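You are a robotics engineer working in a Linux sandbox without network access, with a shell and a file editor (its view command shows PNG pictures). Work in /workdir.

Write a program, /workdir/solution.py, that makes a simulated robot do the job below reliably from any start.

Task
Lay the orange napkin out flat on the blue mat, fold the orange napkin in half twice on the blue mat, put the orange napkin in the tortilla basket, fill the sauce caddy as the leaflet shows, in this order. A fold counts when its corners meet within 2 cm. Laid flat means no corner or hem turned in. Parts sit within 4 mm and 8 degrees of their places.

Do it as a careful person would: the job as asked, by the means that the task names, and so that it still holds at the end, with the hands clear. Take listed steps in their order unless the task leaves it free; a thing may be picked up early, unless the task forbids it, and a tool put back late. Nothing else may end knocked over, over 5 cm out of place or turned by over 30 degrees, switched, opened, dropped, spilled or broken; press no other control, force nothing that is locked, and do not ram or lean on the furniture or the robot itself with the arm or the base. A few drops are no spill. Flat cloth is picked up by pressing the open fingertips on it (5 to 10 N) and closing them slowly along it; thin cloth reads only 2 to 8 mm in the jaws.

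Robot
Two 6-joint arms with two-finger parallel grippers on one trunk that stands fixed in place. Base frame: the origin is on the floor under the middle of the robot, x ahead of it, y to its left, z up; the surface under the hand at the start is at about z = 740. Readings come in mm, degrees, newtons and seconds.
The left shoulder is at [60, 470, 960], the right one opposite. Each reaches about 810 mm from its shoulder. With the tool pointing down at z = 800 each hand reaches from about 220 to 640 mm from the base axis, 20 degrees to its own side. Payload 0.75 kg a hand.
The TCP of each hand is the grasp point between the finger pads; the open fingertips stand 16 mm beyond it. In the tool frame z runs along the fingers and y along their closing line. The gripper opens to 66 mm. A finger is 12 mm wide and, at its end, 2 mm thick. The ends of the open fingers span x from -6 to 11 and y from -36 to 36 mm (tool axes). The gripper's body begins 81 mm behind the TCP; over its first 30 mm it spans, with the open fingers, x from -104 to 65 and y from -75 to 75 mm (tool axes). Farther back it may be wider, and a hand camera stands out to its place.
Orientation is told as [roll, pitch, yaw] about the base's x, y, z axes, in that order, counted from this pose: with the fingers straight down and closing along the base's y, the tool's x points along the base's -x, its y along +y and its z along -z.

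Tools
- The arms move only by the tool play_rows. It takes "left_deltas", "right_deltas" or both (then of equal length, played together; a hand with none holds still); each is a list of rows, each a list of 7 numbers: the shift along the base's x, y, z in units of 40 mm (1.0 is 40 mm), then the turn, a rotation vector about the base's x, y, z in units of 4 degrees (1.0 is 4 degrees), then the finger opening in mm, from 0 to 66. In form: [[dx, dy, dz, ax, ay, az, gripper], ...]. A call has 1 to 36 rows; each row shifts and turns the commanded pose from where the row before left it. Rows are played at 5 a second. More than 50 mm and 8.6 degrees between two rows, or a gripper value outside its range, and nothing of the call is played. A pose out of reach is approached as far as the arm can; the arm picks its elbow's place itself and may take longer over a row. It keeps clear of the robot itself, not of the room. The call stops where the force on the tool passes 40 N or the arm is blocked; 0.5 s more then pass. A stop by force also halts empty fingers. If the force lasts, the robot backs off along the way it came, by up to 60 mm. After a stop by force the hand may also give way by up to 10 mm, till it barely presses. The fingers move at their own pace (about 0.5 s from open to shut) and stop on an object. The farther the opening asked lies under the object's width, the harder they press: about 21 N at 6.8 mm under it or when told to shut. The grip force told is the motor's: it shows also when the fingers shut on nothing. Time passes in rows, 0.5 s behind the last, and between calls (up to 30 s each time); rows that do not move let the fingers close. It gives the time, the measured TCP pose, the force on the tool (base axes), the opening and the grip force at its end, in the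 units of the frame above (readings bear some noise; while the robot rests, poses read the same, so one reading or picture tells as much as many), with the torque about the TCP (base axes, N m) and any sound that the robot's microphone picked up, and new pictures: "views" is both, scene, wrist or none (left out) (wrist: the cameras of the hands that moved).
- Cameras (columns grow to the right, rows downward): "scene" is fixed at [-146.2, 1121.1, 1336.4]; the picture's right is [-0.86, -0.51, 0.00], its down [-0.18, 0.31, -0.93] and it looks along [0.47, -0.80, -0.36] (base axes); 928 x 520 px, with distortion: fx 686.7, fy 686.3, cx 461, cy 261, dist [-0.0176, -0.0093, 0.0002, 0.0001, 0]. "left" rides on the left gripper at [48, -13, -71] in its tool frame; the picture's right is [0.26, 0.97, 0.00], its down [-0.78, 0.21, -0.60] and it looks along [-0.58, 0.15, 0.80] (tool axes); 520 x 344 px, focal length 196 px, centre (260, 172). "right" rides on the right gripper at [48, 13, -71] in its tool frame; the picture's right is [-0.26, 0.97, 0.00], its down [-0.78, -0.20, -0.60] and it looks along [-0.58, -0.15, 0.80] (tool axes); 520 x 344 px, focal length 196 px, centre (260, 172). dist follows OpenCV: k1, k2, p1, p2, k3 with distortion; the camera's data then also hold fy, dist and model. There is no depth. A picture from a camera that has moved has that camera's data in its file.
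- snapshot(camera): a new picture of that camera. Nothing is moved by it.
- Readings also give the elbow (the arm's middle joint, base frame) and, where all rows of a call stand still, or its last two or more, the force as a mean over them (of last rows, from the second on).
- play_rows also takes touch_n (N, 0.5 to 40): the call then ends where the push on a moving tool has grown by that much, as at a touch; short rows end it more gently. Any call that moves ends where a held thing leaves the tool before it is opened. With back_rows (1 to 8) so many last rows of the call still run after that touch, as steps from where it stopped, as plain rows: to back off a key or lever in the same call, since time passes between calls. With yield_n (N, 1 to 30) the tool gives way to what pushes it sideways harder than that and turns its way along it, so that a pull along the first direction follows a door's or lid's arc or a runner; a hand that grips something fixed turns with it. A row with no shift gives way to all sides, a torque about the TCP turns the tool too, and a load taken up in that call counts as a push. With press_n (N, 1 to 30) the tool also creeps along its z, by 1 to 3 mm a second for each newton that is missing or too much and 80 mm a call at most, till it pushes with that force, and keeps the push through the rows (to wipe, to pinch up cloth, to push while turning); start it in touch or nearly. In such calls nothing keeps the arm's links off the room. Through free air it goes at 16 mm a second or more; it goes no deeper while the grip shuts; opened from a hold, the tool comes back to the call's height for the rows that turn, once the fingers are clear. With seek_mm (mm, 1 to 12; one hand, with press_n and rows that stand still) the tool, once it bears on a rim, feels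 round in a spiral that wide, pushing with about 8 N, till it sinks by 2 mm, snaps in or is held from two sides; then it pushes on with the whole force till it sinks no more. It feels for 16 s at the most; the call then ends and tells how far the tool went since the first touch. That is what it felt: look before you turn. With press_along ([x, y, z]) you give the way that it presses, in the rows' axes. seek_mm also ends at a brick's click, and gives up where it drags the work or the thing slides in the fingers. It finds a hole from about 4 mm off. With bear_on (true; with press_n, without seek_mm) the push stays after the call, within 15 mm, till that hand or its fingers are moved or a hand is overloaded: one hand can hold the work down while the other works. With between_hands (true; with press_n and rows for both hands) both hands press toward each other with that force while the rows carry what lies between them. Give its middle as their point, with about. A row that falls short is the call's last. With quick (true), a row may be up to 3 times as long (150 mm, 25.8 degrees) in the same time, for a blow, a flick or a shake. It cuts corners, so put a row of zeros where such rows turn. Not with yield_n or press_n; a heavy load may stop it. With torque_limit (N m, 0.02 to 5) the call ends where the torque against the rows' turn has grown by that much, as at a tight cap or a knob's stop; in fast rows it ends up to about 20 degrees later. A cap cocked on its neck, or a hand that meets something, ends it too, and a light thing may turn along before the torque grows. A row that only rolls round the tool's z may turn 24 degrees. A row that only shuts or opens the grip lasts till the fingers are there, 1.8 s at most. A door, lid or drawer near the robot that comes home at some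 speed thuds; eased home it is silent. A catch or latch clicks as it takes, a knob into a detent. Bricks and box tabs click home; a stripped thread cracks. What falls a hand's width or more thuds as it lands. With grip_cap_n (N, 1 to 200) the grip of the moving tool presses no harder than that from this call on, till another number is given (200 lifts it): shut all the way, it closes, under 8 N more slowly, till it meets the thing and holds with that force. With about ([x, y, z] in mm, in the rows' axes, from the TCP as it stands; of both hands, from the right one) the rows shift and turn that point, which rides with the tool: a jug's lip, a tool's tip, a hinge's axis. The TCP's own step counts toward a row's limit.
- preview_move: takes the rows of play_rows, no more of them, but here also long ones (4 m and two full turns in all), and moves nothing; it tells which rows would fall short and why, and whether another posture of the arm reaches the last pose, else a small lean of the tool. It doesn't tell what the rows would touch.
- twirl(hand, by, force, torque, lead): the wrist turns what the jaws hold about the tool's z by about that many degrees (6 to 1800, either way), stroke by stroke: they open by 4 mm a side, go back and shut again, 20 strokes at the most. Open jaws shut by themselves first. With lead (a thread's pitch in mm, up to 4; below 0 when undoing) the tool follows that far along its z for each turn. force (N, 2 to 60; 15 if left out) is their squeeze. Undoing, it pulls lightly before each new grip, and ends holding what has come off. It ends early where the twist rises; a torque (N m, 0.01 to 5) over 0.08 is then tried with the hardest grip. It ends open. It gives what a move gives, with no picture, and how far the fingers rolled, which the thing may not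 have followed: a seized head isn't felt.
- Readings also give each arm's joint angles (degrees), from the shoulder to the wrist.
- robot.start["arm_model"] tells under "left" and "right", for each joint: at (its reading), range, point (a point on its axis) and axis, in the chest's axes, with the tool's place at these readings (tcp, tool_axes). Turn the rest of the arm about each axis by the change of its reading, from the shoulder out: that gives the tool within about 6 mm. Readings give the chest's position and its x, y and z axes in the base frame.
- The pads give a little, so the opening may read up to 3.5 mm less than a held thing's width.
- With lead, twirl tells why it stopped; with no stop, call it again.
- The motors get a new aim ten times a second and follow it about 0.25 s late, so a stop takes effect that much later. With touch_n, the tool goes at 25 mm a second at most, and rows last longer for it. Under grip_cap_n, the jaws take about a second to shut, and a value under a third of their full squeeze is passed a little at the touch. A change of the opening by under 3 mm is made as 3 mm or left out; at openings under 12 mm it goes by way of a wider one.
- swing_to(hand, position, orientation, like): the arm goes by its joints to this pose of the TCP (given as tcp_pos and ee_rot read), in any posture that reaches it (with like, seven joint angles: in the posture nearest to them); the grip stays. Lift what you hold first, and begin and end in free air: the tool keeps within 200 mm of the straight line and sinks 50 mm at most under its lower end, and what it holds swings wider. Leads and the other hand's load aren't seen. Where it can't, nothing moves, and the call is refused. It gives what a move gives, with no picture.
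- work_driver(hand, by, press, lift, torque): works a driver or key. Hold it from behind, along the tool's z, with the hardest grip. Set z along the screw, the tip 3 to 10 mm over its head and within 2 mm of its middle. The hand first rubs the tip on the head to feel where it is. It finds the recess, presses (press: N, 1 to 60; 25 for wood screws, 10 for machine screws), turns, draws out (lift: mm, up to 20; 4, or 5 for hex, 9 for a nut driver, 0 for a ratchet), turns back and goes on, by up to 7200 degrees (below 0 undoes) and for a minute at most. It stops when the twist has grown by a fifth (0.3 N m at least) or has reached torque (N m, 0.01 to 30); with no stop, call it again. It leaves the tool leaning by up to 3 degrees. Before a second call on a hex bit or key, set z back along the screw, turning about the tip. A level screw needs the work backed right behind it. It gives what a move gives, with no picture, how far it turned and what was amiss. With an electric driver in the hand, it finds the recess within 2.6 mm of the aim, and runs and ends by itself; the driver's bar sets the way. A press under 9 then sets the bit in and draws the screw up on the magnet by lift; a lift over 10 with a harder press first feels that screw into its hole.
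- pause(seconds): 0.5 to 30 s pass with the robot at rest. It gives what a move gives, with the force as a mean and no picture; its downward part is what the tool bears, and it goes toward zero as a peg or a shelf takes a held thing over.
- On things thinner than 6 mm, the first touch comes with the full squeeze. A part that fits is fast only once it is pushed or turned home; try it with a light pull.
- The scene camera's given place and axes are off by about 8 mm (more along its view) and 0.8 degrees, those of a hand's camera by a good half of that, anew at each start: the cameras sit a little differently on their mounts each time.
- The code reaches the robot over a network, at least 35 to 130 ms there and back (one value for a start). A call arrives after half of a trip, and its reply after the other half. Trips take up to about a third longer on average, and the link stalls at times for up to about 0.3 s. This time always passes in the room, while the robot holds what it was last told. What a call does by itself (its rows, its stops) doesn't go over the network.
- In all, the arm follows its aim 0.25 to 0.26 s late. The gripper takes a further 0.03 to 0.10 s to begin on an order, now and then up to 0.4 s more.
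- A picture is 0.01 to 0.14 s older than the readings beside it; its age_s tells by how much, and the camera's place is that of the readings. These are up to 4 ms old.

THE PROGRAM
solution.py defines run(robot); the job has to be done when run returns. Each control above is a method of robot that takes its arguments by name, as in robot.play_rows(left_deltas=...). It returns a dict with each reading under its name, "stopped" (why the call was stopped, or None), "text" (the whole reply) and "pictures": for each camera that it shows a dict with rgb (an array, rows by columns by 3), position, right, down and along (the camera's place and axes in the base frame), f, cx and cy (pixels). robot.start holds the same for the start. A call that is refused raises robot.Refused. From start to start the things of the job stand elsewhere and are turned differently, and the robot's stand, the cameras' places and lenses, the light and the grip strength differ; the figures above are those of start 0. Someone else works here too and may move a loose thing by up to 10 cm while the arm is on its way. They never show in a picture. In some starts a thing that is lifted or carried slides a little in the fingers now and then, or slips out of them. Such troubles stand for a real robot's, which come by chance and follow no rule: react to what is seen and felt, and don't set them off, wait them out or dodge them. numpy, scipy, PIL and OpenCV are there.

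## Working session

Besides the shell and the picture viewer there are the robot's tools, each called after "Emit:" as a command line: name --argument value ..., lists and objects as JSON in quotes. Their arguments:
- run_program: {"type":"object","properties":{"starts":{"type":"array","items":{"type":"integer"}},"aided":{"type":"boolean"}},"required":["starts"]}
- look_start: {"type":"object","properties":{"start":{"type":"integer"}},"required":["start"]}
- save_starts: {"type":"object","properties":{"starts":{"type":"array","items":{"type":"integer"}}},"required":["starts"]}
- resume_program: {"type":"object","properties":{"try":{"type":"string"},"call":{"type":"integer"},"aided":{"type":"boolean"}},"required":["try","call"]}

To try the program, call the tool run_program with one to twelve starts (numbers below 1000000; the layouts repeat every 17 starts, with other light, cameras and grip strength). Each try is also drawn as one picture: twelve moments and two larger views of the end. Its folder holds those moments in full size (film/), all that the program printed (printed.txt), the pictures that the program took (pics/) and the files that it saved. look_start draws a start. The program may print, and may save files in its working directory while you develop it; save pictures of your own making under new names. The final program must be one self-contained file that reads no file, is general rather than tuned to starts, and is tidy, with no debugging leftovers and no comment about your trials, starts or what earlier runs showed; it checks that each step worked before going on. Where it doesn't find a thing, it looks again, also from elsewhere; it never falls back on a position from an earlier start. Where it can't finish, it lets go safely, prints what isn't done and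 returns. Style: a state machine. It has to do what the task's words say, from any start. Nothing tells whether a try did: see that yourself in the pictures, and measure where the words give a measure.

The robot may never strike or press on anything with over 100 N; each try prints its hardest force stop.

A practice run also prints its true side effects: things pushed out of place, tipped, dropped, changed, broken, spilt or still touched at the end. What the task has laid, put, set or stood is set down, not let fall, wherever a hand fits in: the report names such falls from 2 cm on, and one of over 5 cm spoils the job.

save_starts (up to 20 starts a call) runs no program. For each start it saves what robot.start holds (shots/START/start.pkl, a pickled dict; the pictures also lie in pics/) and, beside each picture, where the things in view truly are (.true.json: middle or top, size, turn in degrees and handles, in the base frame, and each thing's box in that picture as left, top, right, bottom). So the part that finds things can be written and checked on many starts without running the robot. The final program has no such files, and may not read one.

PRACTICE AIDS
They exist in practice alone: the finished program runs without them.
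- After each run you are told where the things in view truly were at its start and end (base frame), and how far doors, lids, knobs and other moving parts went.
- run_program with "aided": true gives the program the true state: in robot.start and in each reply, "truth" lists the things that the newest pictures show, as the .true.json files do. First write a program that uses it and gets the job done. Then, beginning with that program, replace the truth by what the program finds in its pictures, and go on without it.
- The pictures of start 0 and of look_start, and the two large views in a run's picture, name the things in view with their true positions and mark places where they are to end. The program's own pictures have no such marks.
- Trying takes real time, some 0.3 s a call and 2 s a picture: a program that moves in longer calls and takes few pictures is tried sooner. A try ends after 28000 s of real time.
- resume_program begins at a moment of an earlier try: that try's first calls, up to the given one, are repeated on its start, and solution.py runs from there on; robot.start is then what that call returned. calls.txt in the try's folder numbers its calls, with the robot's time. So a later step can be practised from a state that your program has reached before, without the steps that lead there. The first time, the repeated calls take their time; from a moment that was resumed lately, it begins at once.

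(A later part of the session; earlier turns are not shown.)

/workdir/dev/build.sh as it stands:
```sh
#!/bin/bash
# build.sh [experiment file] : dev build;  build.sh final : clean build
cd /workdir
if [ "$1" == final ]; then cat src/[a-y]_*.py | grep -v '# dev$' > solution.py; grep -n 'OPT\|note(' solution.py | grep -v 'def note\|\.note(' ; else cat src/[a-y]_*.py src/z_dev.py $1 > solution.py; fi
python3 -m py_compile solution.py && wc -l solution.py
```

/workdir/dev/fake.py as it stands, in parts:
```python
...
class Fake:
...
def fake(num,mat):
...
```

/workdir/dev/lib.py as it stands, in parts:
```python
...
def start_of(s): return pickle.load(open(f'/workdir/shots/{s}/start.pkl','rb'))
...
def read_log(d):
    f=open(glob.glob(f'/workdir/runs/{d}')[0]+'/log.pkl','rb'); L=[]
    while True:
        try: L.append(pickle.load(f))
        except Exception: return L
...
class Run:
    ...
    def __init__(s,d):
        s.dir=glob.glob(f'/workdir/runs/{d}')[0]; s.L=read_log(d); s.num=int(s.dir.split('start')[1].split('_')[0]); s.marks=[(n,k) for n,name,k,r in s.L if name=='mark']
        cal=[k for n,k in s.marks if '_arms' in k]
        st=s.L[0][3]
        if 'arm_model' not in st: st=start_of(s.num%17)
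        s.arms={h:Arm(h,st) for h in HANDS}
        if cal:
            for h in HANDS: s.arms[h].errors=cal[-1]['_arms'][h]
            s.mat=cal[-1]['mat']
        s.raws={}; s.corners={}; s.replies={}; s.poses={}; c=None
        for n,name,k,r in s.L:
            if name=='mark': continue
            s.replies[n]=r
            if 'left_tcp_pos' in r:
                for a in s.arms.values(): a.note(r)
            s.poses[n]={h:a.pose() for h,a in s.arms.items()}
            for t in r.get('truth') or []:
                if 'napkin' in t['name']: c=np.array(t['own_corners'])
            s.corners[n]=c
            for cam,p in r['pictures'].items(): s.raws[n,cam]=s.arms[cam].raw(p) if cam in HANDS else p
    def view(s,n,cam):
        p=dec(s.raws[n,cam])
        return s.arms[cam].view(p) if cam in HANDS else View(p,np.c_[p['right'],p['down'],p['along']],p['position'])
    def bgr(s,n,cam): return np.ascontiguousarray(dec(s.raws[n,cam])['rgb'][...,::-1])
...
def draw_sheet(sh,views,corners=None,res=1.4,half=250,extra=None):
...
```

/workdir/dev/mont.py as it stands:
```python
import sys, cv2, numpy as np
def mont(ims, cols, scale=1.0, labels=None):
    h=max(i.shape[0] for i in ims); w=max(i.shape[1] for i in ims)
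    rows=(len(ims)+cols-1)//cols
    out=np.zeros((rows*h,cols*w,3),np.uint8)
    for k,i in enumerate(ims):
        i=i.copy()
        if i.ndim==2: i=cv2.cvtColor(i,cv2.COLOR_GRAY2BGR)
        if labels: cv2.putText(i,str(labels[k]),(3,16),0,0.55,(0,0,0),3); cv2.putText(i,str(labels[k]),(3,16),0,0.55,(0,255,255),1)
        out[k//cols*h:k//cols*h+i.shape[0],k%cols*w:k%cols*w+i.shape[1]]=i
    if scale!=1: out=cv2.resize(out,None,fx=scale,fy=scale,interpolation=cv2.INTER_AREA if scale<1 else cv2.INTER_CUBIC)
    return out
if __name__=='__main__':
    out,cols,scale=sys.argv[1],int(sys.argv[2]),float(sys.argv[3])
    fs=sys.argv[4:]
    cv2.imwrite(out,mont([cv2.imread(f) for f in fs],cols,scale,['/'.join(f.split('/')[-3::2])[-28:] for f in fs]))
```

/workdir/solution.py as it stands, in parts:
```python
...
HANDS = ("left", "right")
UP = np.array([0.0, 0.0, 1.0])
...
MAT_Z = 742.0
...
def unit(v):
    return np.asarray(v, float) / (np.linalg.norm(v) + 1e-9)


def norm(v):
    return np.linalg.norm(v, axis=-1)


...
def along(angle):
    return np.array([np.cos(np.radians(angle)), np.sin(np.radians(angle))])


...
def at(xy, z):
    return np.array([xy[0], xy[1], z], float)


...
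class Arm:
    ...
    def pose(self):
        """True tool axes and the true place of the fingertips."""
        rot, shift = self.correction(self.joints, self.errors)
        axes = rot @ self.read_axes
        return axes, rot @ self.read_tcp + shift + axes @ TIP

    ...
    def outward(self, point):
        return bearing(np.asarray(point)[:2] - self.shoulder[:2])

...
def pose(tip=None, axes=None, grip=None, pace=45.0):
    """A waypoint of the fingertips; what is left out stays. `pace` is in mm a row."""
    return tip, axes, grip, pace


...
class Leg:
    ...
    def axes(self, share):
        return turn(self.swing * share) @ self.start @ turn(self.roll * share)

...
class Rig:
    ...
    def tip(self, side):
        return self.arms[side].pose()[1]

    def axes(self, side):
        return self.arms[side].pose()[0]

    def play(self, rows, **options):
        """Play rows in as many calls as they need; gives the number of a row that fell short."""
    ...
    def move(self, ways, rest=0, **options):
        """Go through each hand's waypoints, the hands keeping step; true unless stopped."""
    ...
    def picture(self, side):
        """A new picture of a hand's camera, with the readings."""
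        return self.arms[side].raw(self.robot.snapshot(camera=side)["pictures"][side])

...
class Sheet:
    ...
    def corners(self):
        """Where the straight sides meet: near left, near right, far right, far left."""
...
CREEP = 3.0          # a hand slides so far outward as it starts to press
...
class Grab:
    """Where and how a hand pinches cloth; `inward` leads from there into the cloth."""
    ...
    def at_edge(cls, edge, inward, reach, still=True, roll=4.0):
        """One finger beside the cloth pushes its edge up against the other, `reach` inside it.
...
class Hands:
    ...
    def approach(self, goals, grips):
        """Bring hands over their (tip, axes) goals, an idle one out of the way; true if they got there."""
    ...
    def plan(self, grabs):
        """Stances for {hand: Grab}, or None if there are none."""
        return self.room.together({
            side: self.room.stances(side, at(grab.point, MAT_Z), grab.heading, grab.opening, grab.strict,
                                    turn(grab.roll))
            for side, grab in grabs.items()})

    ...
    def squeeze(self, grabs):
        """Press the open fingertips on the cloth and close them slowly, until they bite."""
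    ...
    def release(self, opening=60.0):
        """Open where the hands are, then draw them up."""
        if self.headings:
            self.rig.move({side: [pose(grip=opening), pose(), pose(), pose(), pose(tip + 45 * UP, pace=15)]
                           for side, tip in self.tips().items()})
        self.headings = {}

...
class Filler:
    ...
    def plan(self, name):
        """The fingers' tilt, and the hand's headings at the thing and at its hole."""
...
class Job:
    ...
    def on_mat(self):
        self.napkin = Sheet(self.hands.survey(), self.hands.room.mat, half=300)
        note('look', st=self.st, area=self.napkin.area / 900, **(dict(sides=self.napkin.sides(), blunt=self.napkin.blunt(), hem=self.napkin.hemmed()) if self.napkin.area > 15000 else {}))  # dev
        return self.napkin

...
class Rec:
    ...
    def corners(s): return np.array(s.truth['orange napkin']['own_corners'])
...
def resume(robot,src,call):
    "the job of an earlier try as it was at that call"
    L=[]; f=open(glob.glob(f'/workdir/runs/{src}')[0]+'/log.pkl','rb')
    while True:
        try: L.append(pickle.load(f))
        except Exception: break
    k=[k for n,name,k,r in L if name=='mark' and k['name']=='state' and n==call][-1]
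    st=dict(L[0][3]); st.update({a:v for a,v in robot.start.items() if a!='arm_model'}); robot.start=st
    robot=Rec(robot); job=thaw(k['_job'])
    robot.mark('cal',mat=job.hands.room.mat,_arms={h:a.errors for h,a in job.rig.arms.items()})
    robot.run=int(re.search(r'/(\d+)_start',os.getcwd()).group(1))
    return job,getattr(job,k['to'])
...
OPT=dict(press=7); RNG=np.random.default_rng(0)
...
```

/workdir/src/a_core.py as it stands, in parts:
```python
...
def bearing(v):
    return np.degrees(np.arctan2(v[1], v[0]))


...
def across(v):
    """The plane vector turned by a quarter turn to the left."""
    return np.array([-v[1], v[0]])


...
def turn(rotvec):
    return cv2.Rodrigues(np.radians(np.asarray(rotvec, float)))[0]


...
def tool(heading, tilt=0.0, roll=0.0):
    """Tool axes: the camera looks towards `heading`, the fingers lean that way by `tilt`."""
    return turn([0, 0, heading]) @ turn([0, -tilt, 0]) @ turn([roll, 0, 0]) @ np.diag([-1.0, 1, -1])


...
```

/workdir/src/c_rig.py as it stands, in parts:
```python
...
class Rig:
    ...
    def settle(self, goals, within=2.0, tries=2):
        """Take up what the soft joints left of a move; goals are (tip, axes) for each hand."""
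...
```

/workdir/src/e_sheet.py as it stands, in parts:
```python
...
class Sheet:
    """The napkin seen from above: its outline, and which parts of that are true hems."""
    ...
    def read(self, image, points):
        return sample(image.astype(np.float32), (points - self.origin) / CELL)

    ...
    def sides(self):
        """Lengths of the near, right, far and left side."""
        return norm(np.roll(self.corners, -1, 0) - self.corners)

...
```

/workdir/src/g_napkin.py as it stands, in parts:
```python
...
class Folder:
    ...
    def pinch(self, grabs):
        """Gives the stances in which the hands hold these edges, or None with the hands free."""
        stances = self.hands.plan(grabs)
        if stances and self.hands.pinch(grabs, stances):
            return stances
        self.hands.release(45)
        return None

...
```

```bash
cd /workdir; python3 -c "import mujoco" 2>&1 | tail -1; cat > dev/t40.py <<'E'
exec(open('/workdir/dev/lib.py').read())
for s in (48,34,50,47,46,40,41,31,30):
    try: L=read_log(f'027_start{s}')
    except Exception: continue
    c=None
    for n,name,k,r in L:
        for t in (r.get('truth') or []) if name!='mark' else []:
            if 'napkin' in t['name']: c=np.array(t['own_corners']); T=t
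        if name=='mark' and k['name']=='state' and k['to'] in('fold_twice',): prev=c
        if name=='mark' and k['name']=='state': st=k['to']; 
        if name=='mark' and k['name']=='over' and st=='fold_twice': flag=True; tip=k['_tips']['left']
        if name=='mark' and k['name']=='look' and globals().get('flag'):
            flag=False; o=np.lexsort((prev[:,2],prev[:,1]>prev[:,1].mean()))  # D C A B
            print(s,n,'before C-D',(prev[o[1]]-prev[o[0]]),'B-A',prev[o[3]]-prev[o[2]],'| after C,B,A - D',*(c[o[[1,3,2]]]-c[o[0]]),'zD',c[o[0],2])
print(T)
E
python3 dev/t40.py; ls runs | tail -14 | tr '\n' ' '
```

```text
48 181 before C-D [ 0.  4. 16.] B-A [ 11. -18.   1.] | after C,B,A - D [-2. -2. 14.] [13. -2. 15.] [-5. 70. 15.] zD 743.0
48 337 before C-D [-5.  2.  1.] B-A [-4.  4.  8.] | after C,B,A - D [-4.  0.  1.] [  2. -20.  -1.] [ 0.  0. 10.] zD 745.0
34 171 before C-D [ 9.  4. 12.] B-A [7. 4. 0.] | after C,B,A - D [8. 0. 6.] [10. 12. 22.] [  5. -16.  15.] zD 743.0
50 165 before C-D [-1. -2.  5.] B-A [-11.   5.   3.] | after C,B,A - D [ 3. -6.  6.] [-5. 32. 16.] [  8. -10.  22.] zD 743.0
47 275 before C-D [0. 5. 0.] B-A [-14. -11.  10.] | after C,B,A - D [0. 5. 0.] [-6. -9.  5.] [ 8.  2. 12.] zD 743.0
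46 178 before C-D [10. -9.  0.] B-A [ 3. -5. 13.] | after C,B,A - D [ 21. -12.   0.] [15. -1. 13.] [ 21. 237.   3.] zD 743.0
46 280 before C-D [-8.  8. 18.] B-A [ -1. -13.   6.] | after C,B,A - D [-16.   5.   9.] [-13.   3.   3.] [-12.   9.  10.] zD 743.0
{'name': 'orange napkin', 'centre': [462.0, -23.0, 749.0], 'corners': [[573.0, 68.0, 751.0], [340.0, 37.0, 758.0], [326.0, -130.0, 753.0], [616.0, -116.0, 743.0]], 'top_z': 778.0, 'own_corners': [[508.0, 79.0, 743.0], [324.0, 0.0, 762.0], [326.0, -130.0, 753.0], [608.0, -116.0, 751.0]], 'lies_open': 0.62}
026_start30 026_start31 027_start34 027_start35 027_start36 027_start40 027_start41 027_start44 027_start45 027_start46 027_start47 027_start48 027_start49 027_start50 
```

```bash
cd /workdir; cat dev/smoke.py | head -40; cat dev/fake.py; cat dev/t22.py; grep -n "state to=fold_twice" runs/027_start{48,34,50,47,46}/dev.txt | cut -c1-90
```

```text
"runs the built solution.py on a stand-in robot"
import runpy,os,sys
src=open('/workdir/dev/fake.py').read(); exec(src.replace("Arm.needed_lead=","_x="))
r=Run('026_start22'); G=runpy.run_path('/workdir/solution.py'); g=G['run'].__globals__
os.makedirs('/workdir/tmp/x_start0',exist_ok=True); os.chdir('/workdir/tmp/x_start0')
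REC=type('X',(),{'say':lambda *a:None})()
rob=Fake(start_of(5)); rob.least=1.5; g['survey']=lambda rig,lift=0:r.mat; g['Arm'].needed_lead=lambda s,j: np.zeros(6)
S=[sheet_at(r,n) for n in(r.at('look')[1],r.at('look')[3],118,148,163,220,231,241,241,241,241)]
def own(sh):
    o=g['Sheet'].__new__(g['Sheet']); o.__dict__.update(sh.__dict__); return o
om=g['Job'].on_mat; it=iter(S+[S[-1]]*999)
def on_mat(job): om(job); job.napkin=own(next(it)); return job.napkin
g['Job'].on_mat=on_mat; g['find_basket']=lambda v:np.array([370,330,5.]); g['Job'].LIMITS.update(spread=5,take_stock=2)
g['Spreader'].well_placed=lambda s,sh:True
G['run'](rob); print('smoke ok',rob.t)
"a kinematic stand-in that only checks that the code runs"
exec(open('/workdir/dev/lib.py').read())
exec(open('/workdir/src/z_dev.py').read())
from scipy.spatial.transform import Rotation as Rot
class Fake:
    class Refused(Exception): pass
    def __init__(s,st):
        s.start=st; s.r={k:v for k,v in st.items() if k!='pictures'}; s.a={h:Arm(h,st) for h in HANDS}; s.t=0; s.pics=st['pictures']; s.least=1.5
    def play_rows(s,**k):
        n=0
        for h in HANDS:
            if h+'_deltas' not in k: continue
            a=s.a[h]; R,p,q=a.read_axes,a.read_tcp,a.joints; rows=k[h+'_deltas']; assert 1<=len(rows)<=36 and n in(0,len(rows)); n=len(rows)
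            for row in rows:
                f=3 if k.get('quick') else 1
                assert norm(row[:3])*40<=50*f and norm(row[3:6])*4<=8.6*f and 0<=row[6]<=66,row
                p=p+40*np.array(row[:3]); R=turn(4*np.array(row[3:6]))@R; q=a.solve(R,p,q)
                if norm(a.forward(q)[1]-p)>3 or (q<a.limits[:,0]).any() or (q>a.limits[:,1]).any(): REC.say('   unreachable',h,p,q)
            J=np.zeros(7); J[Arm.JOINTS]=q
            s.r.update({h+'_tcp_pos':p,h+'_ee_rot':Rot.from_matrix(R@np.diag([-1.,1,-1])).as_euler('xyz',degrees=True),h+'_joint angles':J,h+'_gripper_width':max(row[6],s.least),h+'_finger_force':21}); a.note(s.r)
        s.t+=n*.2+.5; return dict(s.r,t=round(s.t,1),stopped=None,text='',pictures={})
    def snapshot(s,camera): return dict(pictures={camera:dict(s.pics[camera],rgb=s.pics[camera]['rgb'])},text='')
Arm.needed_lead=lambda s,j: np.zeros(6)
def fake(num,mat):
    os.makedirs('/workdir/tmp/x_start0',exist_ok=True); os.chdir('/workdir/tmp/x_start0')
    robot=Rec(Fake(start_of(num%17))); job=Job(robot); job.hands=Hands(job.rig,Room(job.rig.arms,mat)); job.spreader,job.filler=Spreader(job.hands),Filler(job.hands)
    T=truth(num)
    for k,t in T.items():
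        if 'bottle' in k or 'shaker' in k: job.hands.room.posts[k]=[[*t['centre'][:2],18,t['foot_top_z'][1]]]
    job.basket=np.array([370,330,5.]); job.hands.room.posts['basket']=basket_posts(job.basket)
    job.hands.room.leaflet=(mat[:2]+[200,-300],along(90))
    globals()['JOB']=job; job.st='x'
    return job
def sheet_at(r,n,**k):
    V=[r.view(*x) for x in r.raws if n-1<=x[0]<=n and x[1] in HANDS]; return Sheet(V,r.mat,half=300)
exec(open('/workdir/dev/lib.py').read())
I=[];Lb=[]
for a in sys.argv[1:]:
    s,n=a.split('#'); pre='026' if '_' not in s else s.split('_')[0]; s=s.split('_')[-1]
    r=Run(f'{pre}_start{s}'); x=[x for x in r.raws if x[0]==int(n) and x[1] in HANDS][-1]
    I.append(r.bgr(*x)[0:300,60:460]); Lb.append(a)
cv2.imwrite('/workdir/tmp/a.png',mont(I,4,1,Lb))
runs/027_start48/dev.txt:145:== state to=fold_twice n=100 t=173.6 
runs/027_start48/dev.txt:163:== state to=fold_twice n=111 t=193.9 
runs/027_start48/dev.txt:181:== state to=fold_twice n=122 t=214.1 
runs/027_start48/dev.txt:199:== state to=fold_twice n=133 t=234.3 
runs/027_start48/dev.txt:237:== state to=fold_twice n=158 t=273.3 
runs/027_start48/dev.txt:255:== state to=fold_twice n=169 t=293.5 
runs/027_start48/dev.txt:492:== state to=fold_twice n=326 t=560.9 
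runs/027_start34/dev.txt:201:== state to=fold_twice n=135 t=253.8 
runs/027_start34/dev.txt:238:== state to=fold_twice n=159 t=295.3 
runs/027_start50/dev.txt:231:== state to=fold_twice n=154 t=287.1 
runs/027_start47/dev.txt:358:== state to=fold_twice n=264 t=433.1 
runs/027_start46/dev.txt:217:== state to=fold_twice n=149 t=293.9 
runs/027_start46/dev.txt:240:== state to=fold_twice n=163 t=318.2 
runs/027_start46/dev.txt:397:== state to=fold_twice n=269 t=532.6 
```

```bash
cd /workdir; cat > dev/g1.py <<'E'
# two-layer pinch trials at both near corners of a halved napkin
BASE=28
TABLE=eval(open('/workdir/dev/table.py').read())
def pairs_at(c,halved):
    out={}
    for side,k in zip(HANDS,halved.corners[:2]):
        i=np.argsort(norm(c[:,:2]-k))[:2]; out[side]=i[np.argsort(c[i,2])]
    return out
def make(side,halved,v):
    away,rightward=halved.axes; sign=1 if side=='left' else -1; corner=halved.corners[HANDS.index(side)]; inw=sign*rightward
    d,reach,roll,mode,off=v[:5]; un=v[5] if len(v)>5 else 0.
    edge,inward={'s':(corner+off*away,inw),'n':(corner+off*inw,away),'d':(corner,unit(inw+away))}[d[0]]
    g=Grab.at_edge(edge,inward,reach,mode,roll); g.unroll=un
    if d.endswith('N'): g.point=g.point+14*inward; g.roll=g.roll*0
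    return g
def trial(job,halved,F,vl,vr,P):
    rig,hands=job.rig,job.hands; OPT['press']=F
    grabs={s:make(s,halved,v) for s,v in zip(HANDS,(vl,vr)) if v}; st=hands.plan(grabs)
    if not st: print('no stance'); return
    def goal(s): return at(grabs[s].point-CREEP*along(rig.arms[s].outward(grabs[s].point)),MAT_Z),st[s][2]
    c0=REC.corners()
    hands.approach({s:goal(s) for s in grabs},{s:grabs[s].opening for s in grabs})
    rig.move({s:pose(goal(s)[0]+5*UP,goal(s)[1],pace=7) for s in grabs})
    hands.squeeze(grabs); t0={s:rig.arms[s].pose() for s in grabs}; w0={s:rig.arms[s].width for s in grabs}
    rig.play(dict.fromkeys(grabs,np.zeros((1,7))),views='wrist'); c1=REC.corners(); n1=REC.n
    rig.move({s:[pose(rig.tip(s)+14*UP,pace=7),pose(rig.tip(s)+55*UP+at(halved.axes[1],0)*22*rig.arms[s].sign,pace=14)] for s in grabs},rest=1,views='wrist'); c2=REC.corners()
    for s,v in zip(HANDS,(vl,vr)):
        if not v: continue
        i=P[s]; tip=rig.tip(s); y=t0[s][0][:,1]*np.sign(t0[s][0][:2,1]@grabs[s].inward); A=np.array([at(halved.axes[0],0),at(halved.axes[1]*rig.arms[s].sign,0),UP])
        f=lambda x:str(np.round(A@x).astype(int).tolist()).replace(' ','')
        ok=''.join('+' if c2[j,2]>762 else '-' for j in i)
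        line='%s %s F%g %s rl%.0f w%.1f/%.1f was%s low%s top%s'%(ok,s[0],F,str(v).replace(' ','').replace("'",''),np.degrees(np.arcsin(y[2])),OPT['first'][s][0],rig.arms[s].width,f(c0[i[1]]-c0[i[0]]),f(c2[i[0]]-tip),f(c2[i[1]]-tip))
        print(line); print(REC.run,n1,line,file=open('/workdir/tmp/trials.txt','a'))
    hands.headings={s:st[s][1] for s in grabs}; return t0
def run(robot):
    num=int(re.search(r'/(\d+)_start',os.getcwd()).group(1)); src,call,*rounds=TABLE[num]
    job,_=resume(robot,src,call); globals()['JOB']=job; job.st='x'; halved=job.napkin; rig=job.rig
    for k,(F,vl,vr) in enumerate(rounds):
        if k: halved=job.on_mat()
        else: rig.picture('left')
        if k==0: P=pairs_at(REC.corners(),halved)
        t0=trial(job,halved,F,vl,vr,P)
        if t0 and k+1<len(rounds):
            rig.move({s:pose(at(t0[s][1],MAT_Z+24),pace=14) for s in t0}); job.hands.release(55)
E
cat > dev/table.py <<'E'
{28:('027_start48',100,(11,('s',44,3,1,16),('s',30,4,0,16))),
 29:('027_start48',100,(11,('s',30,4,0,16),('s',44,3,0,16))),
 30:('027_start48',100,(11,('d',40,3,0,0),('n',30,4,0,16))),
 31:('027_start48',100,(11,('sN',40,0,0,16),('d',40,3,0,0))),
}
E
dev/build.sh dev/g1.py; cat > dev/smoke3.py <<'E'
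import runpy,os,sys
src=open('/workdir/dev/fake.py').read(); exec(src.replace("Arm.needed_lead=","_x="))
num=int(sys.argv[1]); T=eval(open('/workdir/dev/table.py').read())[num]; r=Run(T[0]); G=runpy.run_path('/workdir/solution.py'); g=G['run'].__globals__
os.makedirs(f'/workdir/tmp/{num}_start0',exist_ok=True); os.chdir(f'/workdir/tmp/{num}_start0')
REC=type('X',(),{'say':lambda *a:print(*a)})()
st=dict(r.L[0][3]); st.update([r.replies[n] for n in range(T[1]+1) if n in r.replies and 'left_tcp_pos' in r.replies[n]][-1]); st['pictures']=start_of(0)['pictures']; st['truth']=r.replies[T[1]].get('truth') or [x for n in range(T[1]) for x in r.replies.get(n,{}).get('truth') or []]
rob=Fake(st); g['Arm'].needed_lead=lambda s,j: np.zeros(6)
if len(sys.argv)>2: g['Job'].on_mat=lambda job: job.napkin
G['run'](rob); print('smoke ok',rob.t)
E
python3 dev/smoke3.py 30; python3 dev/smoke3.py 31; rm tmp/trials.txt
```

```text
2530 solution.py
-- l F11 (d,40,3,0,0) rl3 w1.5/1.5 was[5,5,2] low[-14,-31,-68] top[-9,-26,-66]
-- r F11 (n,30,4,0,16) rl4 w1.5/1.5 was[2,2,16] low[-9,-36,-68] top[-7,-35,-52]
smoke ok 9.700000000000001
-- l F11 (sN,40,0,0,16) rl0 w1.5/1.5 was[5,5,2] low[-20,-50,-69] top[-15,-44,-67]
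-- r F11 (d,40,3,0,0) rl3 w1.5/1.5 was[2,2,16] low[-10,-31,-67] top[-8,-29,-51]
smoke ok 11.499999999999998
```

Emit:
resume_program --try "027_start48" --call 100 --aided true

```text
start 48: the program ran to its end; ended at 190 s after 9 calls; force stops 0; side effects: table napkin is still touched; picture: runs/028_start48/film.png
truly, at the start (base frame, mm): orange napkin middle [622.0, 322.0, 756.0], its own corners [[569.0, 413.0, 745.0], [580.0, 281.0, 742.0], [669.0, 308.0, 773.0], [667.0, 412.0, 741.0]], 31% lying open; blue mat top [435.0, -25.0, 742.0], turned -90.0 degrees; tortilla basket top [397.0, 309.0, 745.0], turned -87.0 degrees; sauce caddy middle [605.0, -408.0, 770.0], turned -80.0 degrees; red sauce bottle middle [401.0, -324.0, 801.0], turned 94.0 degrees; green sauce bottle middle [449.0, -409.0, 801.0], turned -45.0 degrees; yellow sauce bottle middle [478.0, -518.0, 801.0], turned 147.0 degrees; salt shaker middle [392.0, -569.0, 774.0], turned 9.0 degrees; pepper shaker middle [386.0, -476.0, 774.0], turned -60.0 degrees; chili shaker middle [346.0, -308.0, 774.0], turned -84.0 degrees; tortilla basket middle [397.0, 309.0, 757.0], turned -87.0 degrees; sauce caddy leaflet middle [802.0, -230.0, 873.0], turned -90.0 degrees
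truly, at the end (base frame, mm): orange napkin middle [339.0, -24.0, 757.0], its own corners [[289.0, -137.0, 810.0], [284.0, -164.0, 743.0], [270.0, 65.0, 800.0], [271.0, 66.0, 804.0]], 42% lying open; blue mat top [435.0, -25.0, 742.0], turned -90.0 degrees; sauce caddy middle [605.0, -408.0, 770.0], turned -80.0 degrees; red sauce bottle middle [401.0, -324.0, 801.0], turned 94.0 degrees; green sauce bottle middle [449.0, -409.0, 801.0], turned -45.0 degrees; yellow sauce bottle middle [478.0, -518.0, 801.0], turned 147.0 degrees; salt shaker middle [392.0, -569.0, 774.0], turned 9.0 degrees; pepper shaker middle [386.0, -476.0, 774.0], turned -60.0 degrees; chili shaker middle [346.0, -308.0, 774.0], turned -84.0 degrees; tortilla basket middle [397.0, 309.0, 757.0], turned -87.0 degrees
++ l F11 (s,44,3,1,16) rl3 w6.2/2.7 was[5,5,2] low[-20,0,0] top[-19,-1,4]
-+ r F11 (s,30,4,0,16) rl4 w1.6/1.6 was[2,2,16] low[-18,-27,-58] top[-12,0,9]
```

```bash
cd /workdir; cat > dev/t41.py <<'E'
"hand pictures of trial runs: t41.py run ..."
exec(open('/workdir/dev/lib.py').read())
I=[];Lb=[]
for a in sys.argv[1:]:
    a,*side=a.split(':'); r=Run(f'{int(a):03d}_start*')
    for h in HANDS:
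        if side and h[0] not in side[0]: continue
        X=[x for x in r.raws if x[1]==h and x[0]>1 and r.raws[x]['width']<30]
        for x in X: I.append(r.bgr(*x)[20:280,110:410]); Lb.append(f'{a}{h[0]}#{x[0]}')
cv2.imwrite('/workdir/tmp/a.png',mont(I,4,1,Lb))
E
python3 dev/t41.py 28
```

```text
(no output)
```

View /workdir/tmp/a.png

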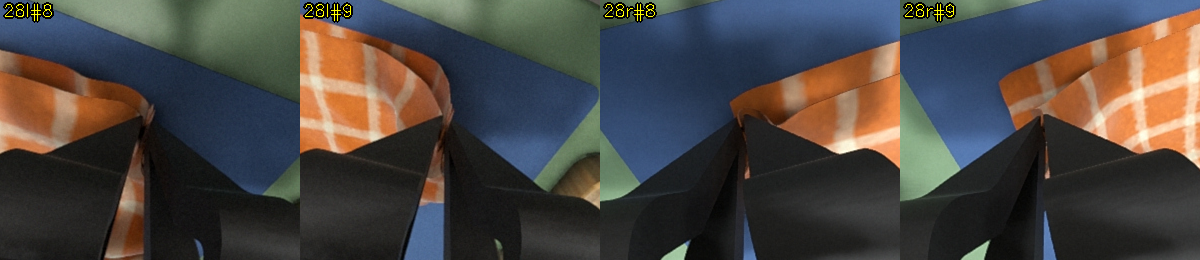

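```bash
cd /workdir; cat > dev/table.py <<'E'
{29:('027_start48',100,(11,('s',30,4,0,16),('s',44,3,1,16))),
 30:('027_start48',100,(11,('d',44,3,1,0),('n',44,3,1,16))),
 31:('027_start48',100,(11,('sN',40,0,0,16),('d',44,3,1,0))),
 32:('027_start48',100,(7,('s',44,3,1,16),('s',44,3,0,16))),
}
E
```

```text
(no output)
```

Emit:
resume_program --try "027_start48" --call 100 --aided true

```text
start 48: the program ran to its end; ended at 189 s after 8 calls; force stops 0; side effects: table napkin is still touched; picture: runs/029_start48/film.png
truly, at the start (base frame, mm): orange napkin middle [622.0, 322.0, 756.0], its own corners [[569.0, 413.0, 745.0], [580.0, 281.0, 742.0], [669.0, 308.0, 773.0], [667.0, 412.0, 741.0]], 31% lying open; blue mat top [435.0, -25.0, 742.0], turned -90.0 degrees; tortilla basket top [397.0, 309.0, 745.0], turned -87.0 degrees; sauce caddy middle [605.0, -408.0, 770.0], turned -80.0 degrees; red sauce bottle middle [401.0, -324.0, 801.0], turned 94.0 degrees; green sauce bottle middle [449.0, -409.0, 801.0], turned -45.0 degrees; yellow sauce bottle middle [478.0, -518.0, 801.0], turned 147.0 degrees; salt shaker middle [392.0, -569.0, 774.0], turned 9.0 degrees; pepper shaker middle [386.0, -476.0, 774.0], turned -60.0 degrees; chili shaker middle [346.0, -308.0, 774.0], turned -84.0 degrees; tortilla basket middle [397.0, 309.0, 757.0], turned -87.0 degrees; sauce caddy leaflet middle [802.0, -230.0, 873.0], turned -90.0 degrees
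truly, at the end (base frame, mm): orange napkin middle [340.0, -10.0, 759.0], its own corners [[292.0, -103.0, 830.0], [291.0, -105.0, 808.0], [266.0, 127.0, 743.0], [274.0, 99.0, 814.0]], 44% lying open; blue mat top [435.0, -25.0, 742.0], turned -90.0 degrees; sauce caddy middle [605.0, -408.0, 770.0], turned -80.0 degrees; red sauce bottle middle [401.0, -324.0, 801.0], turned 94.0 degrees; green sauce bottle middle [449.0, -409.0, 801.0], turned -45.0 degrees; yellow sauce bottle middle [478.0, -518.0, 801.0], turned 147.0 degrees; salt shaker middle [392.0, -569.0, 774.0], turned 9.0 degrees; pepper shaker middle [386.0, -476.0, 774.0], turned -60.0 degrees; chili shaker middle [346.0, -308.0, 774.0], turned -84.0 degrees; tortilla basket middle [397.0, 309.0, 757.0], turned -87.0 degrees
-+ l F11 (s,30,4,0,16) rl4 w7.3/1.4 was[5,5,2] low[-21,-29,-59] top[-15,0,12]
++ r F11 (s,44,3,1,16) rl3 w2.2/2.2 was[2,2,16] low[-9,-1,5] top[-8,1,27]
```

Emit:
resume_program --try "027_start48" --call 100 --aided true

```text
start 48: the program ran to its end; ended at 188 s after 9 calls; force stops 0; side effects: table napkin is still touched; picture: runs/030_start48/film.png
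truly, at the start (base frame, mm): orange napkin middle [622.0, 322.0, 756.0], its own corners [[569.0, 413.0, 745.0], [580.0, 281.0, 742.0], [669.0, 308.0, 773.0], [667.0, 412.0, 741.0]], 31% lying open; blue mat top [435.0, -25.0, 742.0], turned -90.0 degrees; tortilla basket top [397.0, 309.0, 745.0], turned -87.0 degrees; sauce caddy middle [605.0, -408.0, 770.0], turned -80.0 degrees; red sauce bottle middle [401.0, -324.0, 801.0], turned 94.0 degrees; green sauce bottle middle [449.0, -409.0, 801.0], turned -45.0 degrees; yellow sauce bottle middle [478.0, -518.0, 801.0], turned 147.0 degrees; salt shaker middle [392.0, -569.0, 774.0], turned 9.0 degrees; pepper shaker middle [386.0, -476.0, 774.0], turned -60.0 degrees; chili shaker middle [346.0, -308.0, 774.0], turned -84.0 degrees; tortilla basket middle [397.0, 309.0, 757.0], turned -87.0 degrees; sauce caddy leaflet middle [802.0, -230.0, 873.0], turned -90.0 degrees
truly, at the end (base frame, mm): orange napkin middle [342.0, -14.0, 761.0], its own corners [[315.0, -129.0, 815.0], [316.0, -133.0, 799.0], [296.0, 81.0, 799.0], [298.0, 83.0, 803.0]], 40% lying open; blue mat top [435.0, -25.0, 742.0], turned -90.0 degrees; tortilla basket top [397.0, 309.0, 745.0], turned -87.0 degrees; sauce caddy middle [605.0, -408.0, 770.0], turned -80.0 degrees; red sauce bottle middle [401.0, -324.0, 801.0], turned 94.0 degrees; green sauce bottle middle [449.0, -409.0, 801.0], turned -45.0 degrees; yellow sauce bottle middle [478.0, -518.0, 801.0], turned 147.0 degrees; salt shaker middle [392.0, -569.0, 774.0], turned 9.0 degrees; pepper shaker middle [386.0, -476.0, 774.0], turned -60.0 degrees; chili shaker middle [346.0, -308.0, 774.0], turned -84.0 degrees; tortilla basket middle [397.0, 309.0, 757.0], turned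 -87.0 degrees
++ l F11 (d,44,3,1,0) rl3 w2.4/2.4 was[5,5,2] low[-5,-3,1] top[-3,-5,5]
++ r F11 (n,44,3,1,16) rl3 w4.6/2.7 was[2,2,16] low[-8,-12,-2] top[-9,-8,14]
```

```bash
cd /workdir; cat > dev/g2.py <<'E'
# second-fold trials
TABLE=eval(open('/workdir/dev/table.py').read())
def fold2(job,halved,d='s',reach=44,roll=3,F=9,off=16,back=3,H=26,endroll=0,op=55,slow=0,fwd=0,side_shift=0):
    rig,hands=job.rig,job.hands; OPT['press']=F; (away,rightward),(left,right)=halved.axes,halved.corners[:2]
    c=REC.corners(); o=np.lexsort((c[:,2],c[:,1]>c[:,1].mean()))
    edge,inward={'s':(left+off*away,rightward),'d':(left,unit(rightward+away))}[d]
    grab=Grab.at_edge(edge,inward,reach,1,roll); st=job.folder.pinch({'left':grab})
    if not st: print('no pinch'); return
    start,middle,heading=rig.tip('left')[:2],(left+right)/2,st['left'][1]; length=norm(start-middle); a0=bearing([-(start-middle)@rightward,(start-middle)@away])
    def swing(angle,radius,height,yaw):
        level=np.sqrt(radius**2-height**2)*along(angle)
        return pose(at(middle+level@[-rightward,away],MAT_Z+height),tool(heading+yaw),pace=22)
    yaws={'s':(25,55,40,20,0),'d':(0,0,-30,-60,-90)}[d]
    rig.move({'left':[swing(a0+3,length-5,18,0),swing(a0+8,length-12,32,0)]},views='wrist'); c1=REC.corners(); held=c1[o[2:]]-rig.tip('left')
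    mirror=lambda v:v-2*(v@rightward)*rightward
    inw=mirror(inward); end=right+mirror(start-left)+back*inw+fwd*away
    ax=turn(endroll*at(across(inw),0)*-1)@tool(heading+yaws[4])
    way=[swing(45,.92*length,52,yaws[0]),swing(92,.98*length,48,yaws[1]),swing(122,length,42,yaws[2]),swing(165-a0,length,max(35,H),yaws[3]),pose(at(end,MAT_Z+H),ax,pace=15)]
    rig.move({'left':way}); rig.settle({'left':way[-1][:2]},tries=1); tip=rig.tip('left'); rig.picture('left'); c2=REC.corners()
    if slow: rig.move({'left':[pose(grip=g) for g in np.linspace(8,op,slow)]},views='wrist')
    else: rig.move({'left':[pose(grip=op),pose(),pose()]},views='wrist')
    c3=REC.corners(); rig.move({'left':[pose(tip+45*UP,pace=15),pose(tip+90*UP,pace=25)]},views='wrist'); hands.headings={}; c4=REC.corners()
    sh=job.on_mat(); A=np.array([at(away,0),at(rightward,0),UP]); f=lambda x:str(np.round(x@A.T).astype(int).tolist()).replace(' ','')
    D=norm(c4[:,None]-c4); line='%s held%s w%.1f tip%s open%s end(C,A,B)%s Dmoved%s max%.0f sides%s'%(str(TABLE[REC.run][2]).replace(' ','').replace("'",''),f(held),OPT['first']['left'][0],f(tip-c4[o[0]]),f(c3[o[2:]]-c4[o[0]]),f(c4[o[1:]]-c4[o[0]]),f(c4[o[0]]-c[o[0]]),D.max(),sh.sides().round())
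    print(line); print(REC.run,line,file=open('/workdir/tmp/trials.txt','a'))
def run(robot):
    num=int(re.search(r'/(\d+)_start',os.getcwd()).group(1)); src,call,k=TABLE[num]
    job,_=resume(robot,src,call); globals()['JOB']=job; job.st='x'; job.rig.picture('left')
    fold2(job,job.napkin,**k)
E
cat > dev/table.py <<'E'
{31:('027_start48',100,dict(d='s')),
 32:('027_start48',100,dict(d='d')),
}
E
dev/build.sh dev/g2.py; python3 dev/smoke3.py 31 x;  python3 dev/smoke3.py 32 x; sed -i '$d' tmp/trials.txt; sed -i '$d' tmp/trials.txt
```

```text
2515 solution.py
{d:s} held[[-29,-63,-31],[-24,-58,-29]] w1.5 tip[16,-45,25] open[[0,-297,0],[5,-291,2]] end(C,A,B)[[2,-2,16],[0,-297,0],[5,-291,2]] Dmoved[0,0,0] max297 sides[294. 148. 294. 138.]
smoke ok 17.4
{d:d} held[[-44,-51,-31],[-40,-46,-29]] w1.5 tip[33,-31,25] open[[0,-297,0],[5,-291,2]] end(C,A,B)[[2,-2,16],[0,-297,0],[5,-291,2]] Dmoved[0,0,0] max297 sides[294. 148. 294. 138.]
smoke ok 16.400000000000002
```

Emit:
resume_program --try "027_start48" --call 100 --aided true

```text
start 48: the program ran to its end; ended at 201 s after 17 calls; force stops 0; side effects: none; picture: runs/031_start48/film.png
truly, at the start (base frame, mm): orange napkin middle [622.0, 322.0, 756.0], its own corners [[569.0, 413.0, 745.0], [580.0, 281.0, 742.0], [669.0, 308.0, 773.0], [667.0, 412.0, 741.0]], 31% lying open; blue mat top [435.0, -25.0, 742.0], turned -90.0 degrees; tortilla basket top [397.0, 309.0, 745.0], turned -87.0 degrees; sauce caddy middle [605.0, -408.0, 770.0], turned -80.0 degrees; red sauce bottle middle [401.0, -324.0, 801.0], turned 94.0 degrees; green sauce bottle middle [449.0, -409.0, 801.0], turned -45.0 degrees; yellow sauce bottle middle [478.0, -518.0, 801.0], turned 147.0 degrees;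 salt shaker middle [392.0, -569.0, 774.0], turned 9.0 degrees; pepper shaker middle [386.0, -476.0, 774.0], turned -60.0 degrees; chili shaker middle [346.0, -308.0, 774.0], turned -84.0 degrees; tortilla basket middle [397.0, 309.0, 757.0], turned -87.0 degrees; sauce caddy leaflet middle [802.0, -230.0, 873.0], turned -90.0 degrees
truly, at the end (base frame, mm): orange napkin middle [340.0, -82.0, 747.0], its own corners [[279.0, -164.0, 758.0], [283.0, -166.0, 743.0], [276.0, -127.0, 752.0], [278.0, -134.0, 755.0]], 26% lying open; blue mat top [435.0, -25.0, 742.0], turned -90.0 degrees; tortilla basket top [397.0, 309.0, 745.0], turned -87.0 degrees; sauce caddy middle [605.0, -408.0, 770.0], turned -80.0 degrees; red sauce bottle middle [401.0, -324.0, 801.0], turned 94.0 degrees; green sauce bottle middle [449.0, -409.0, 801.0], turned -45.0 degrees; yellow sauce bottle middle [478.0, -518.0, 801.0], turned 147.0 degrees; salt shaker middle [392.0, -569.0, 774.0], turned 9.0 degrees; pepper shaker middle [386.0, -476.0, 774.0], turned -60.0 degrees; chili shaker middle [346.0, -308.0, 774.0], turned -84.0 degrees; tortilla basket middle [397.0, 309.0, 757.0], turned -87.0 degrees
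{d:s} held[[-22,0,2],[-15,0,10]] w7.6 tip[20,-47,25] open[[-4,-39,9],[-3,-32,12]] end(C,A,B)[[-4,-2,15],[-4,-39,9],[-3,-32,12]] Dmoved[0,0,0] max41 sides[149. 148. 149. 151.]
```

Emit:
resume_program --try "027_start48" --call 100 --aided true

```text
start 48: the program ran to its end; ended at 196 s after 13 calls; force stops 0; side effects: none; picture: runs/032_start48/film.png
truly, at the start (base frame, mm): orange napkin middle [622.0, 322.0, 756.0], its own corners [[569.0, 413.0, 745.0], [580.0, 281.0, 742.0], [669.0, 308.0, 773.0], [667.0, 412.0, 741.0]], 31% lying open; blue mat top [435.0, -25.0, 742.0], turned -90.0 degrees; tortilla basket top [397.0, 309.0, 745.0], turned -87.0 degrees; sauce caddy middle [605.0, -408.0, 770.0], turned -80.0 degrees; red sauce bottle middle [401.0, -324.0, 801.0], turned 94.0 degrees; green sauce bottle middle [449.0, -409.0, 801.0], turned -45.0 degrees; yellow sauce bottle middle [478.0, -518.0, 801.0], turned 147.0 degrees; salt shaker middle [392.0, -569.0, 774.0], turned 9.0 degrees; pepper shaker middle [386.0, -476.0, 774.0], turned -60.0 degrees; chili shaker middle [346.0, -308.0, 774.0], turned -84.0 degrees; tortilla basket middle [397.0, 309.0, 757.0], turned -87.0 degrees; sauce caddy leaflet middle [802.0, -230.0, 873.0], turned -90.0 degrees
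truly, at the end (base frame, mm): orange napkin middle [345.0, -89.0, 747.0], its own corners [[282.0, -164.0, 760.0], [283.0, -166.0, 743.0], [304.0, -150.0, 762.0], [304.0, -152.0, 758.0]], 26% lying open; blue mat top [435.0, -25.0, 742.0], turned -90.0 degrees; tortilla basket top [397.0, 309.0, 745.0], turned -87.0 degrees; sauce caddy middle [605.0, -408.0, 770.0], turned -80.0 degrees; red sauce bottle middle [401.0, -324.0, 801.0], turned 94.0 degrees; green sauce bottle middle [449.0, -409.0, 801.0], turned -45.0 degrees; yellow sauce bottle middle [478.0, -518.0, 801.0], turned 147.0 degrees; salt shaker middle [392.0, -569.0, 774.0], turned 9.0 degrees; pepper shaker middle [386.0, -476.0, 774.0], turned -60.0 degrees; chili shaker middle [346.0, -308.0, 774.0], turned -84.0 degrees; tortilla basket middle [397.0, 309.0, 757.0], turned -87.0 degrees
{d:d} held[[-6,-2,0],[-4,-4,5]] w2.4 tip[34,-33,25] open[[22,-15,19],[22,-13,15]] end(C,A,B)[[-1,-2,17],[22,-15,19],[22,-13,15]] Dmoved[0,0,0] max33 sides[148. 148. 149. 151.]
```

```bash
cd /workdir; cat > dev/t42.py <<'E'
"left-hand pictures and the last top view of fold trials"
exec(open('/workdir/dev/lib.py').read())
rows=[]
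for a in sys.argv[1:]:
    r=Run(f'{int(a):03d}_start*'); n=r.at('look')[-1]; X=[x for x in r.raws if x[1]=='left' and 1<x[0]<n-2][-4:]
    I=[r.bgr(*x)[20:280,120:400] for x in X]; V=[r.view(*x) for x in r.raws if n-1<=x[0]<=n and x[1] in HANDS]; c=r.corners[n]
    sh=Sheet(V,r.mat,half=300); sh=Sheet(V,sh.middle,half=260); im=draw_sheet(sh,V,c,res=0.9,half=117)[:260]; I.append(im); row=np.hstack(I); cv2.putText(row,a,(2,14),0,0.5,(0,255,255),1); rows.append(row)
cv2.imwrite('/workdir/tmp/a.png',np.vstack(rows))
E
python3 dev/t42.py 31 32
```

```text
(no output)
```

View /workdir/tmp/a.png

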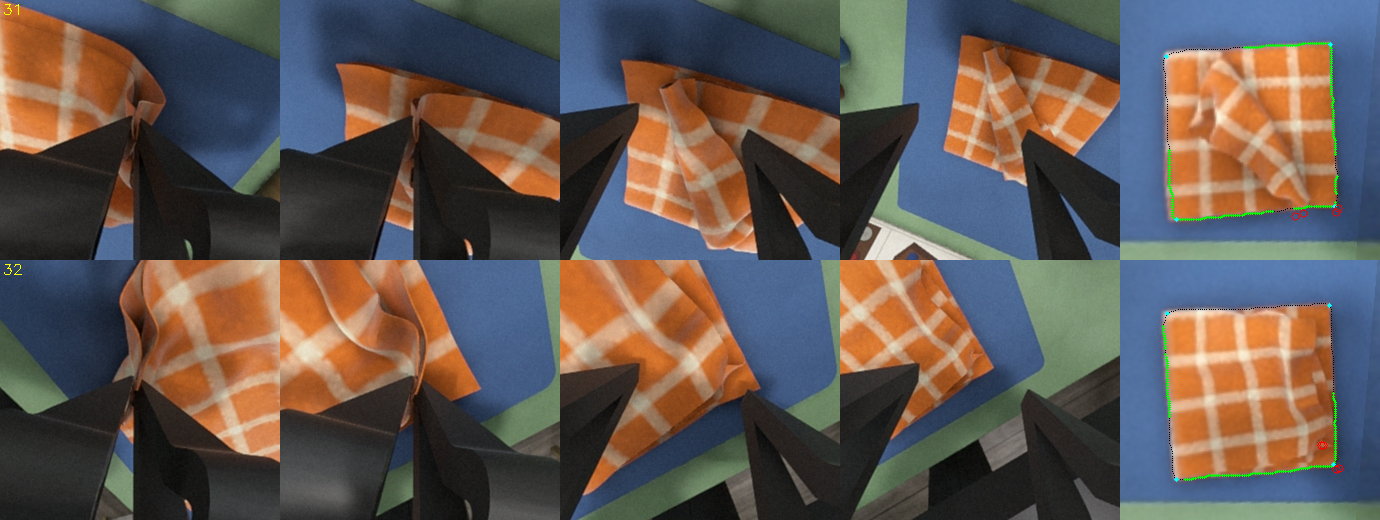

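```bash
cd /workdir; sed -i 's/g.point=g.point+14\*inward/g.point=g.point+28*inward/' dev/g1.py; cat > dev/table.py <<'E'
{33:('027_start48',100,(12,('sN',40,0,0,7),('sN',55,0,0,25))),
 34:('027_start48',100,(22,('sN',55,0,0,7),('sN',40,0,0,10))),
}
E
dev/build.sh dev/g1.py
```

```text
2530 solution.py
```

Emit:
resume_program --try "027_start48" --call 100 --aided true

```text
start 48: the program ran to its end; ended at 190 s after 9 calls; force stops 0; side effects: table napkin is still touched; picture: runs/033_start48/film.png
truly, at the start (base frame, mm): orange napkin middle [622.0, 322.0, 756.0], its own corners [[569.0, 413.0, 745.0], [580.0, 281.0, 742.0], [669.0, 308.0, 773.0], [667.0, 412.0, 741.0]], 31% lying open; blue mat top [435.0, -25.0, 742.0], turned -90.0 degrees; tortilla basket top [397.0, 309.0, 745.0], turned -87.0 degrees; sauce caddy middle [605.0, -408.0, 770.0], turned -80.0 degrees; red sauce bottle middle [401.0, -324.0, 801.0], turned 94.0 degrees; green sauce bottle middle [449.0, -409.0, 801.0], turned -45.0 degrees; yellow sauce bottle middle [478.0, -518.0, 801.0], turned 147.0 degrees; salt shaker middle [392.0, -569.0, 774.0], turned 9.0 degrees; pepper shaker middle [386.0, -476.0, 774.0], turned -60.0 degrees; chili shaker middle [346.0, -308.0, 774.0], turned -84.0 degrees; tortilla basket middle [397.0, 309.0, 757.0], turned -87.0 degrees; sauce caddy leaflet middle [802.0, -230.0, 873.0], turned -90.0 degrees
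truly, at the end (base frame, mm): orange napkin middle [339.0, -18.0, 760.0], its own corners [[278.0, -98.0, 792.0], [282.0, -166.0, 743.0], [266.0, 70.0, 775.0], [276.0, 77.0, 809.0]], 43% lying open; blue mat top [435.0, -25.0, 742.0], turned -90.0 degrees; sauce caddy middle [605.0, -408.0, 770.0], turned -80.0 degrees; red sauce bottle middle [401.0, -324.0, 801.0], turned 94.0 degrees; green sauce bottle middle [449.0, -409.0, 801.0], turned -45.0 degrees; yellow sauce bottle middle [478.0, -518.0, 801.0], turned 147.0 degrees; salt shaker middle [392.0, -569.0, 774.0], turned 9.0 degrees; pepper shaker middle [386.0, -476.0, 774.0], turned -60.0 degrees; chili shaker middle [346.0, -308.0, 774.0], turned -84.0 degrees; tortilla basket middle [397.0, 309.0, 757.0], turned -87.0 degrees
++ l F12 (sN,40,0,0,7) rl1 w1.9/1.9 was[5,5,2] low[-14,-12,-20] top[-3,-19,14]
-+ r F12 (sN,55,0,0,25) rl1 w4.1/1.9 was[2,2,16] low[-28,-77,-56] top[-27,-9,-7]
```

Emit:
resume_program --try "027_start48" --call 100 --aided true

```text
start 48: the program ran to its end; ended at 190 s after 9 calls; force stops 0; side effects: table napkin is still touched; picture: runs/034_start48/film.png
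truly, at the start (base frame, mm): orange napkin middle [622.0, 322.0, 756.0], its own corners [[569.0, 413.0, 745.0], [580.0, 281.0, 742.0], [669.0, 308.0, 773.0], [667.0, 412.0, 741.0]], 31% lying open; blue mat top [435.0, -25.0, 742.0], turned -90.0 degrees; tortilla basket top [397.0, 309.0, 745.0], turned -87.0 degrees; sauce caddy middle [605.0, -408.0, 770.0], turned -80.0 degrees; red sauce bottle middle [401.0, -324.0, 801.0], turned 94.0 degrees; green sauce bottle middle [449.0, -409.0, 801.0], turned -45.0 degrees; yellow sauce bottle middle [478.0, -518.0, 801.0], turned 147.0 degrees; salt shaker middle [392.0, -569.0, 774.0], turned 9.0 degrees; pepper shaker middle [386.0, -476.0, 774.0], turned -60.0 degrees; chili shaker middle [346.0, -308.0, 774.0], turned -84.0 degrees; tortilla basket middle [397.0, 309.0, 757.0], turned -87.0 degrees; sauce caddy leaflet middle [802.0, -230.0, 873.0], turned -90.0 degrees
truly, at the end (base frame, mm): orange napkin middle [339.0, -17.0, 756.0], its own corners [[278.0, -104.0, 778.0], [282.0, -166.0, 743.0], [263.0, 130.0, 743.0], [282.0, 64.0, 788.0]], 48% lying open; blue mat top [435.0, -25.0, 742.0], turned -90.0 degrees; tortilla basket top [397.0, 309.0, 745.0], turned -87.0 degrees; sauce caddy middle [605.0, -408.0, 770.0], turned -80.0 degrees; red sauce bottle middle [401.0, -324.0, 801.0], turned 94.0 degrees; green sauce bottle middle [449.0, -409.0, 801.0], turned -45.0 degrees; yellow sauce bottle middle [478.0, -518.0, 801.0], turned 147.0 degrees; salt shaker middle [392.0, -569.0, 774.0], turned 9.0 degrees; pepper shaker middle [386.0, -476.0, 774.0], turned -60.0 degrees; chili shaker middle [346.0, -308.0, 774.0], turned -84.0 degrees; tortilla basket middle [397.0, 309.0, 757.0], turned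 -87.0 degrees
-+ l F22 (sN,55,0,0,7) rl2 w6.5/1.9 was[5,5,2] low[-17,-80,-53] top[-3,-13,-8]
-+ r F22 (sN,40,0,0,10) rl1 w2.4/1.9 was[2,2,16] low[-13,-68,-57] top[-13,-6,-22]
```

```bash
cd /workdir; python3 dev/t41.py 33 34
```

```text
(no output)
```

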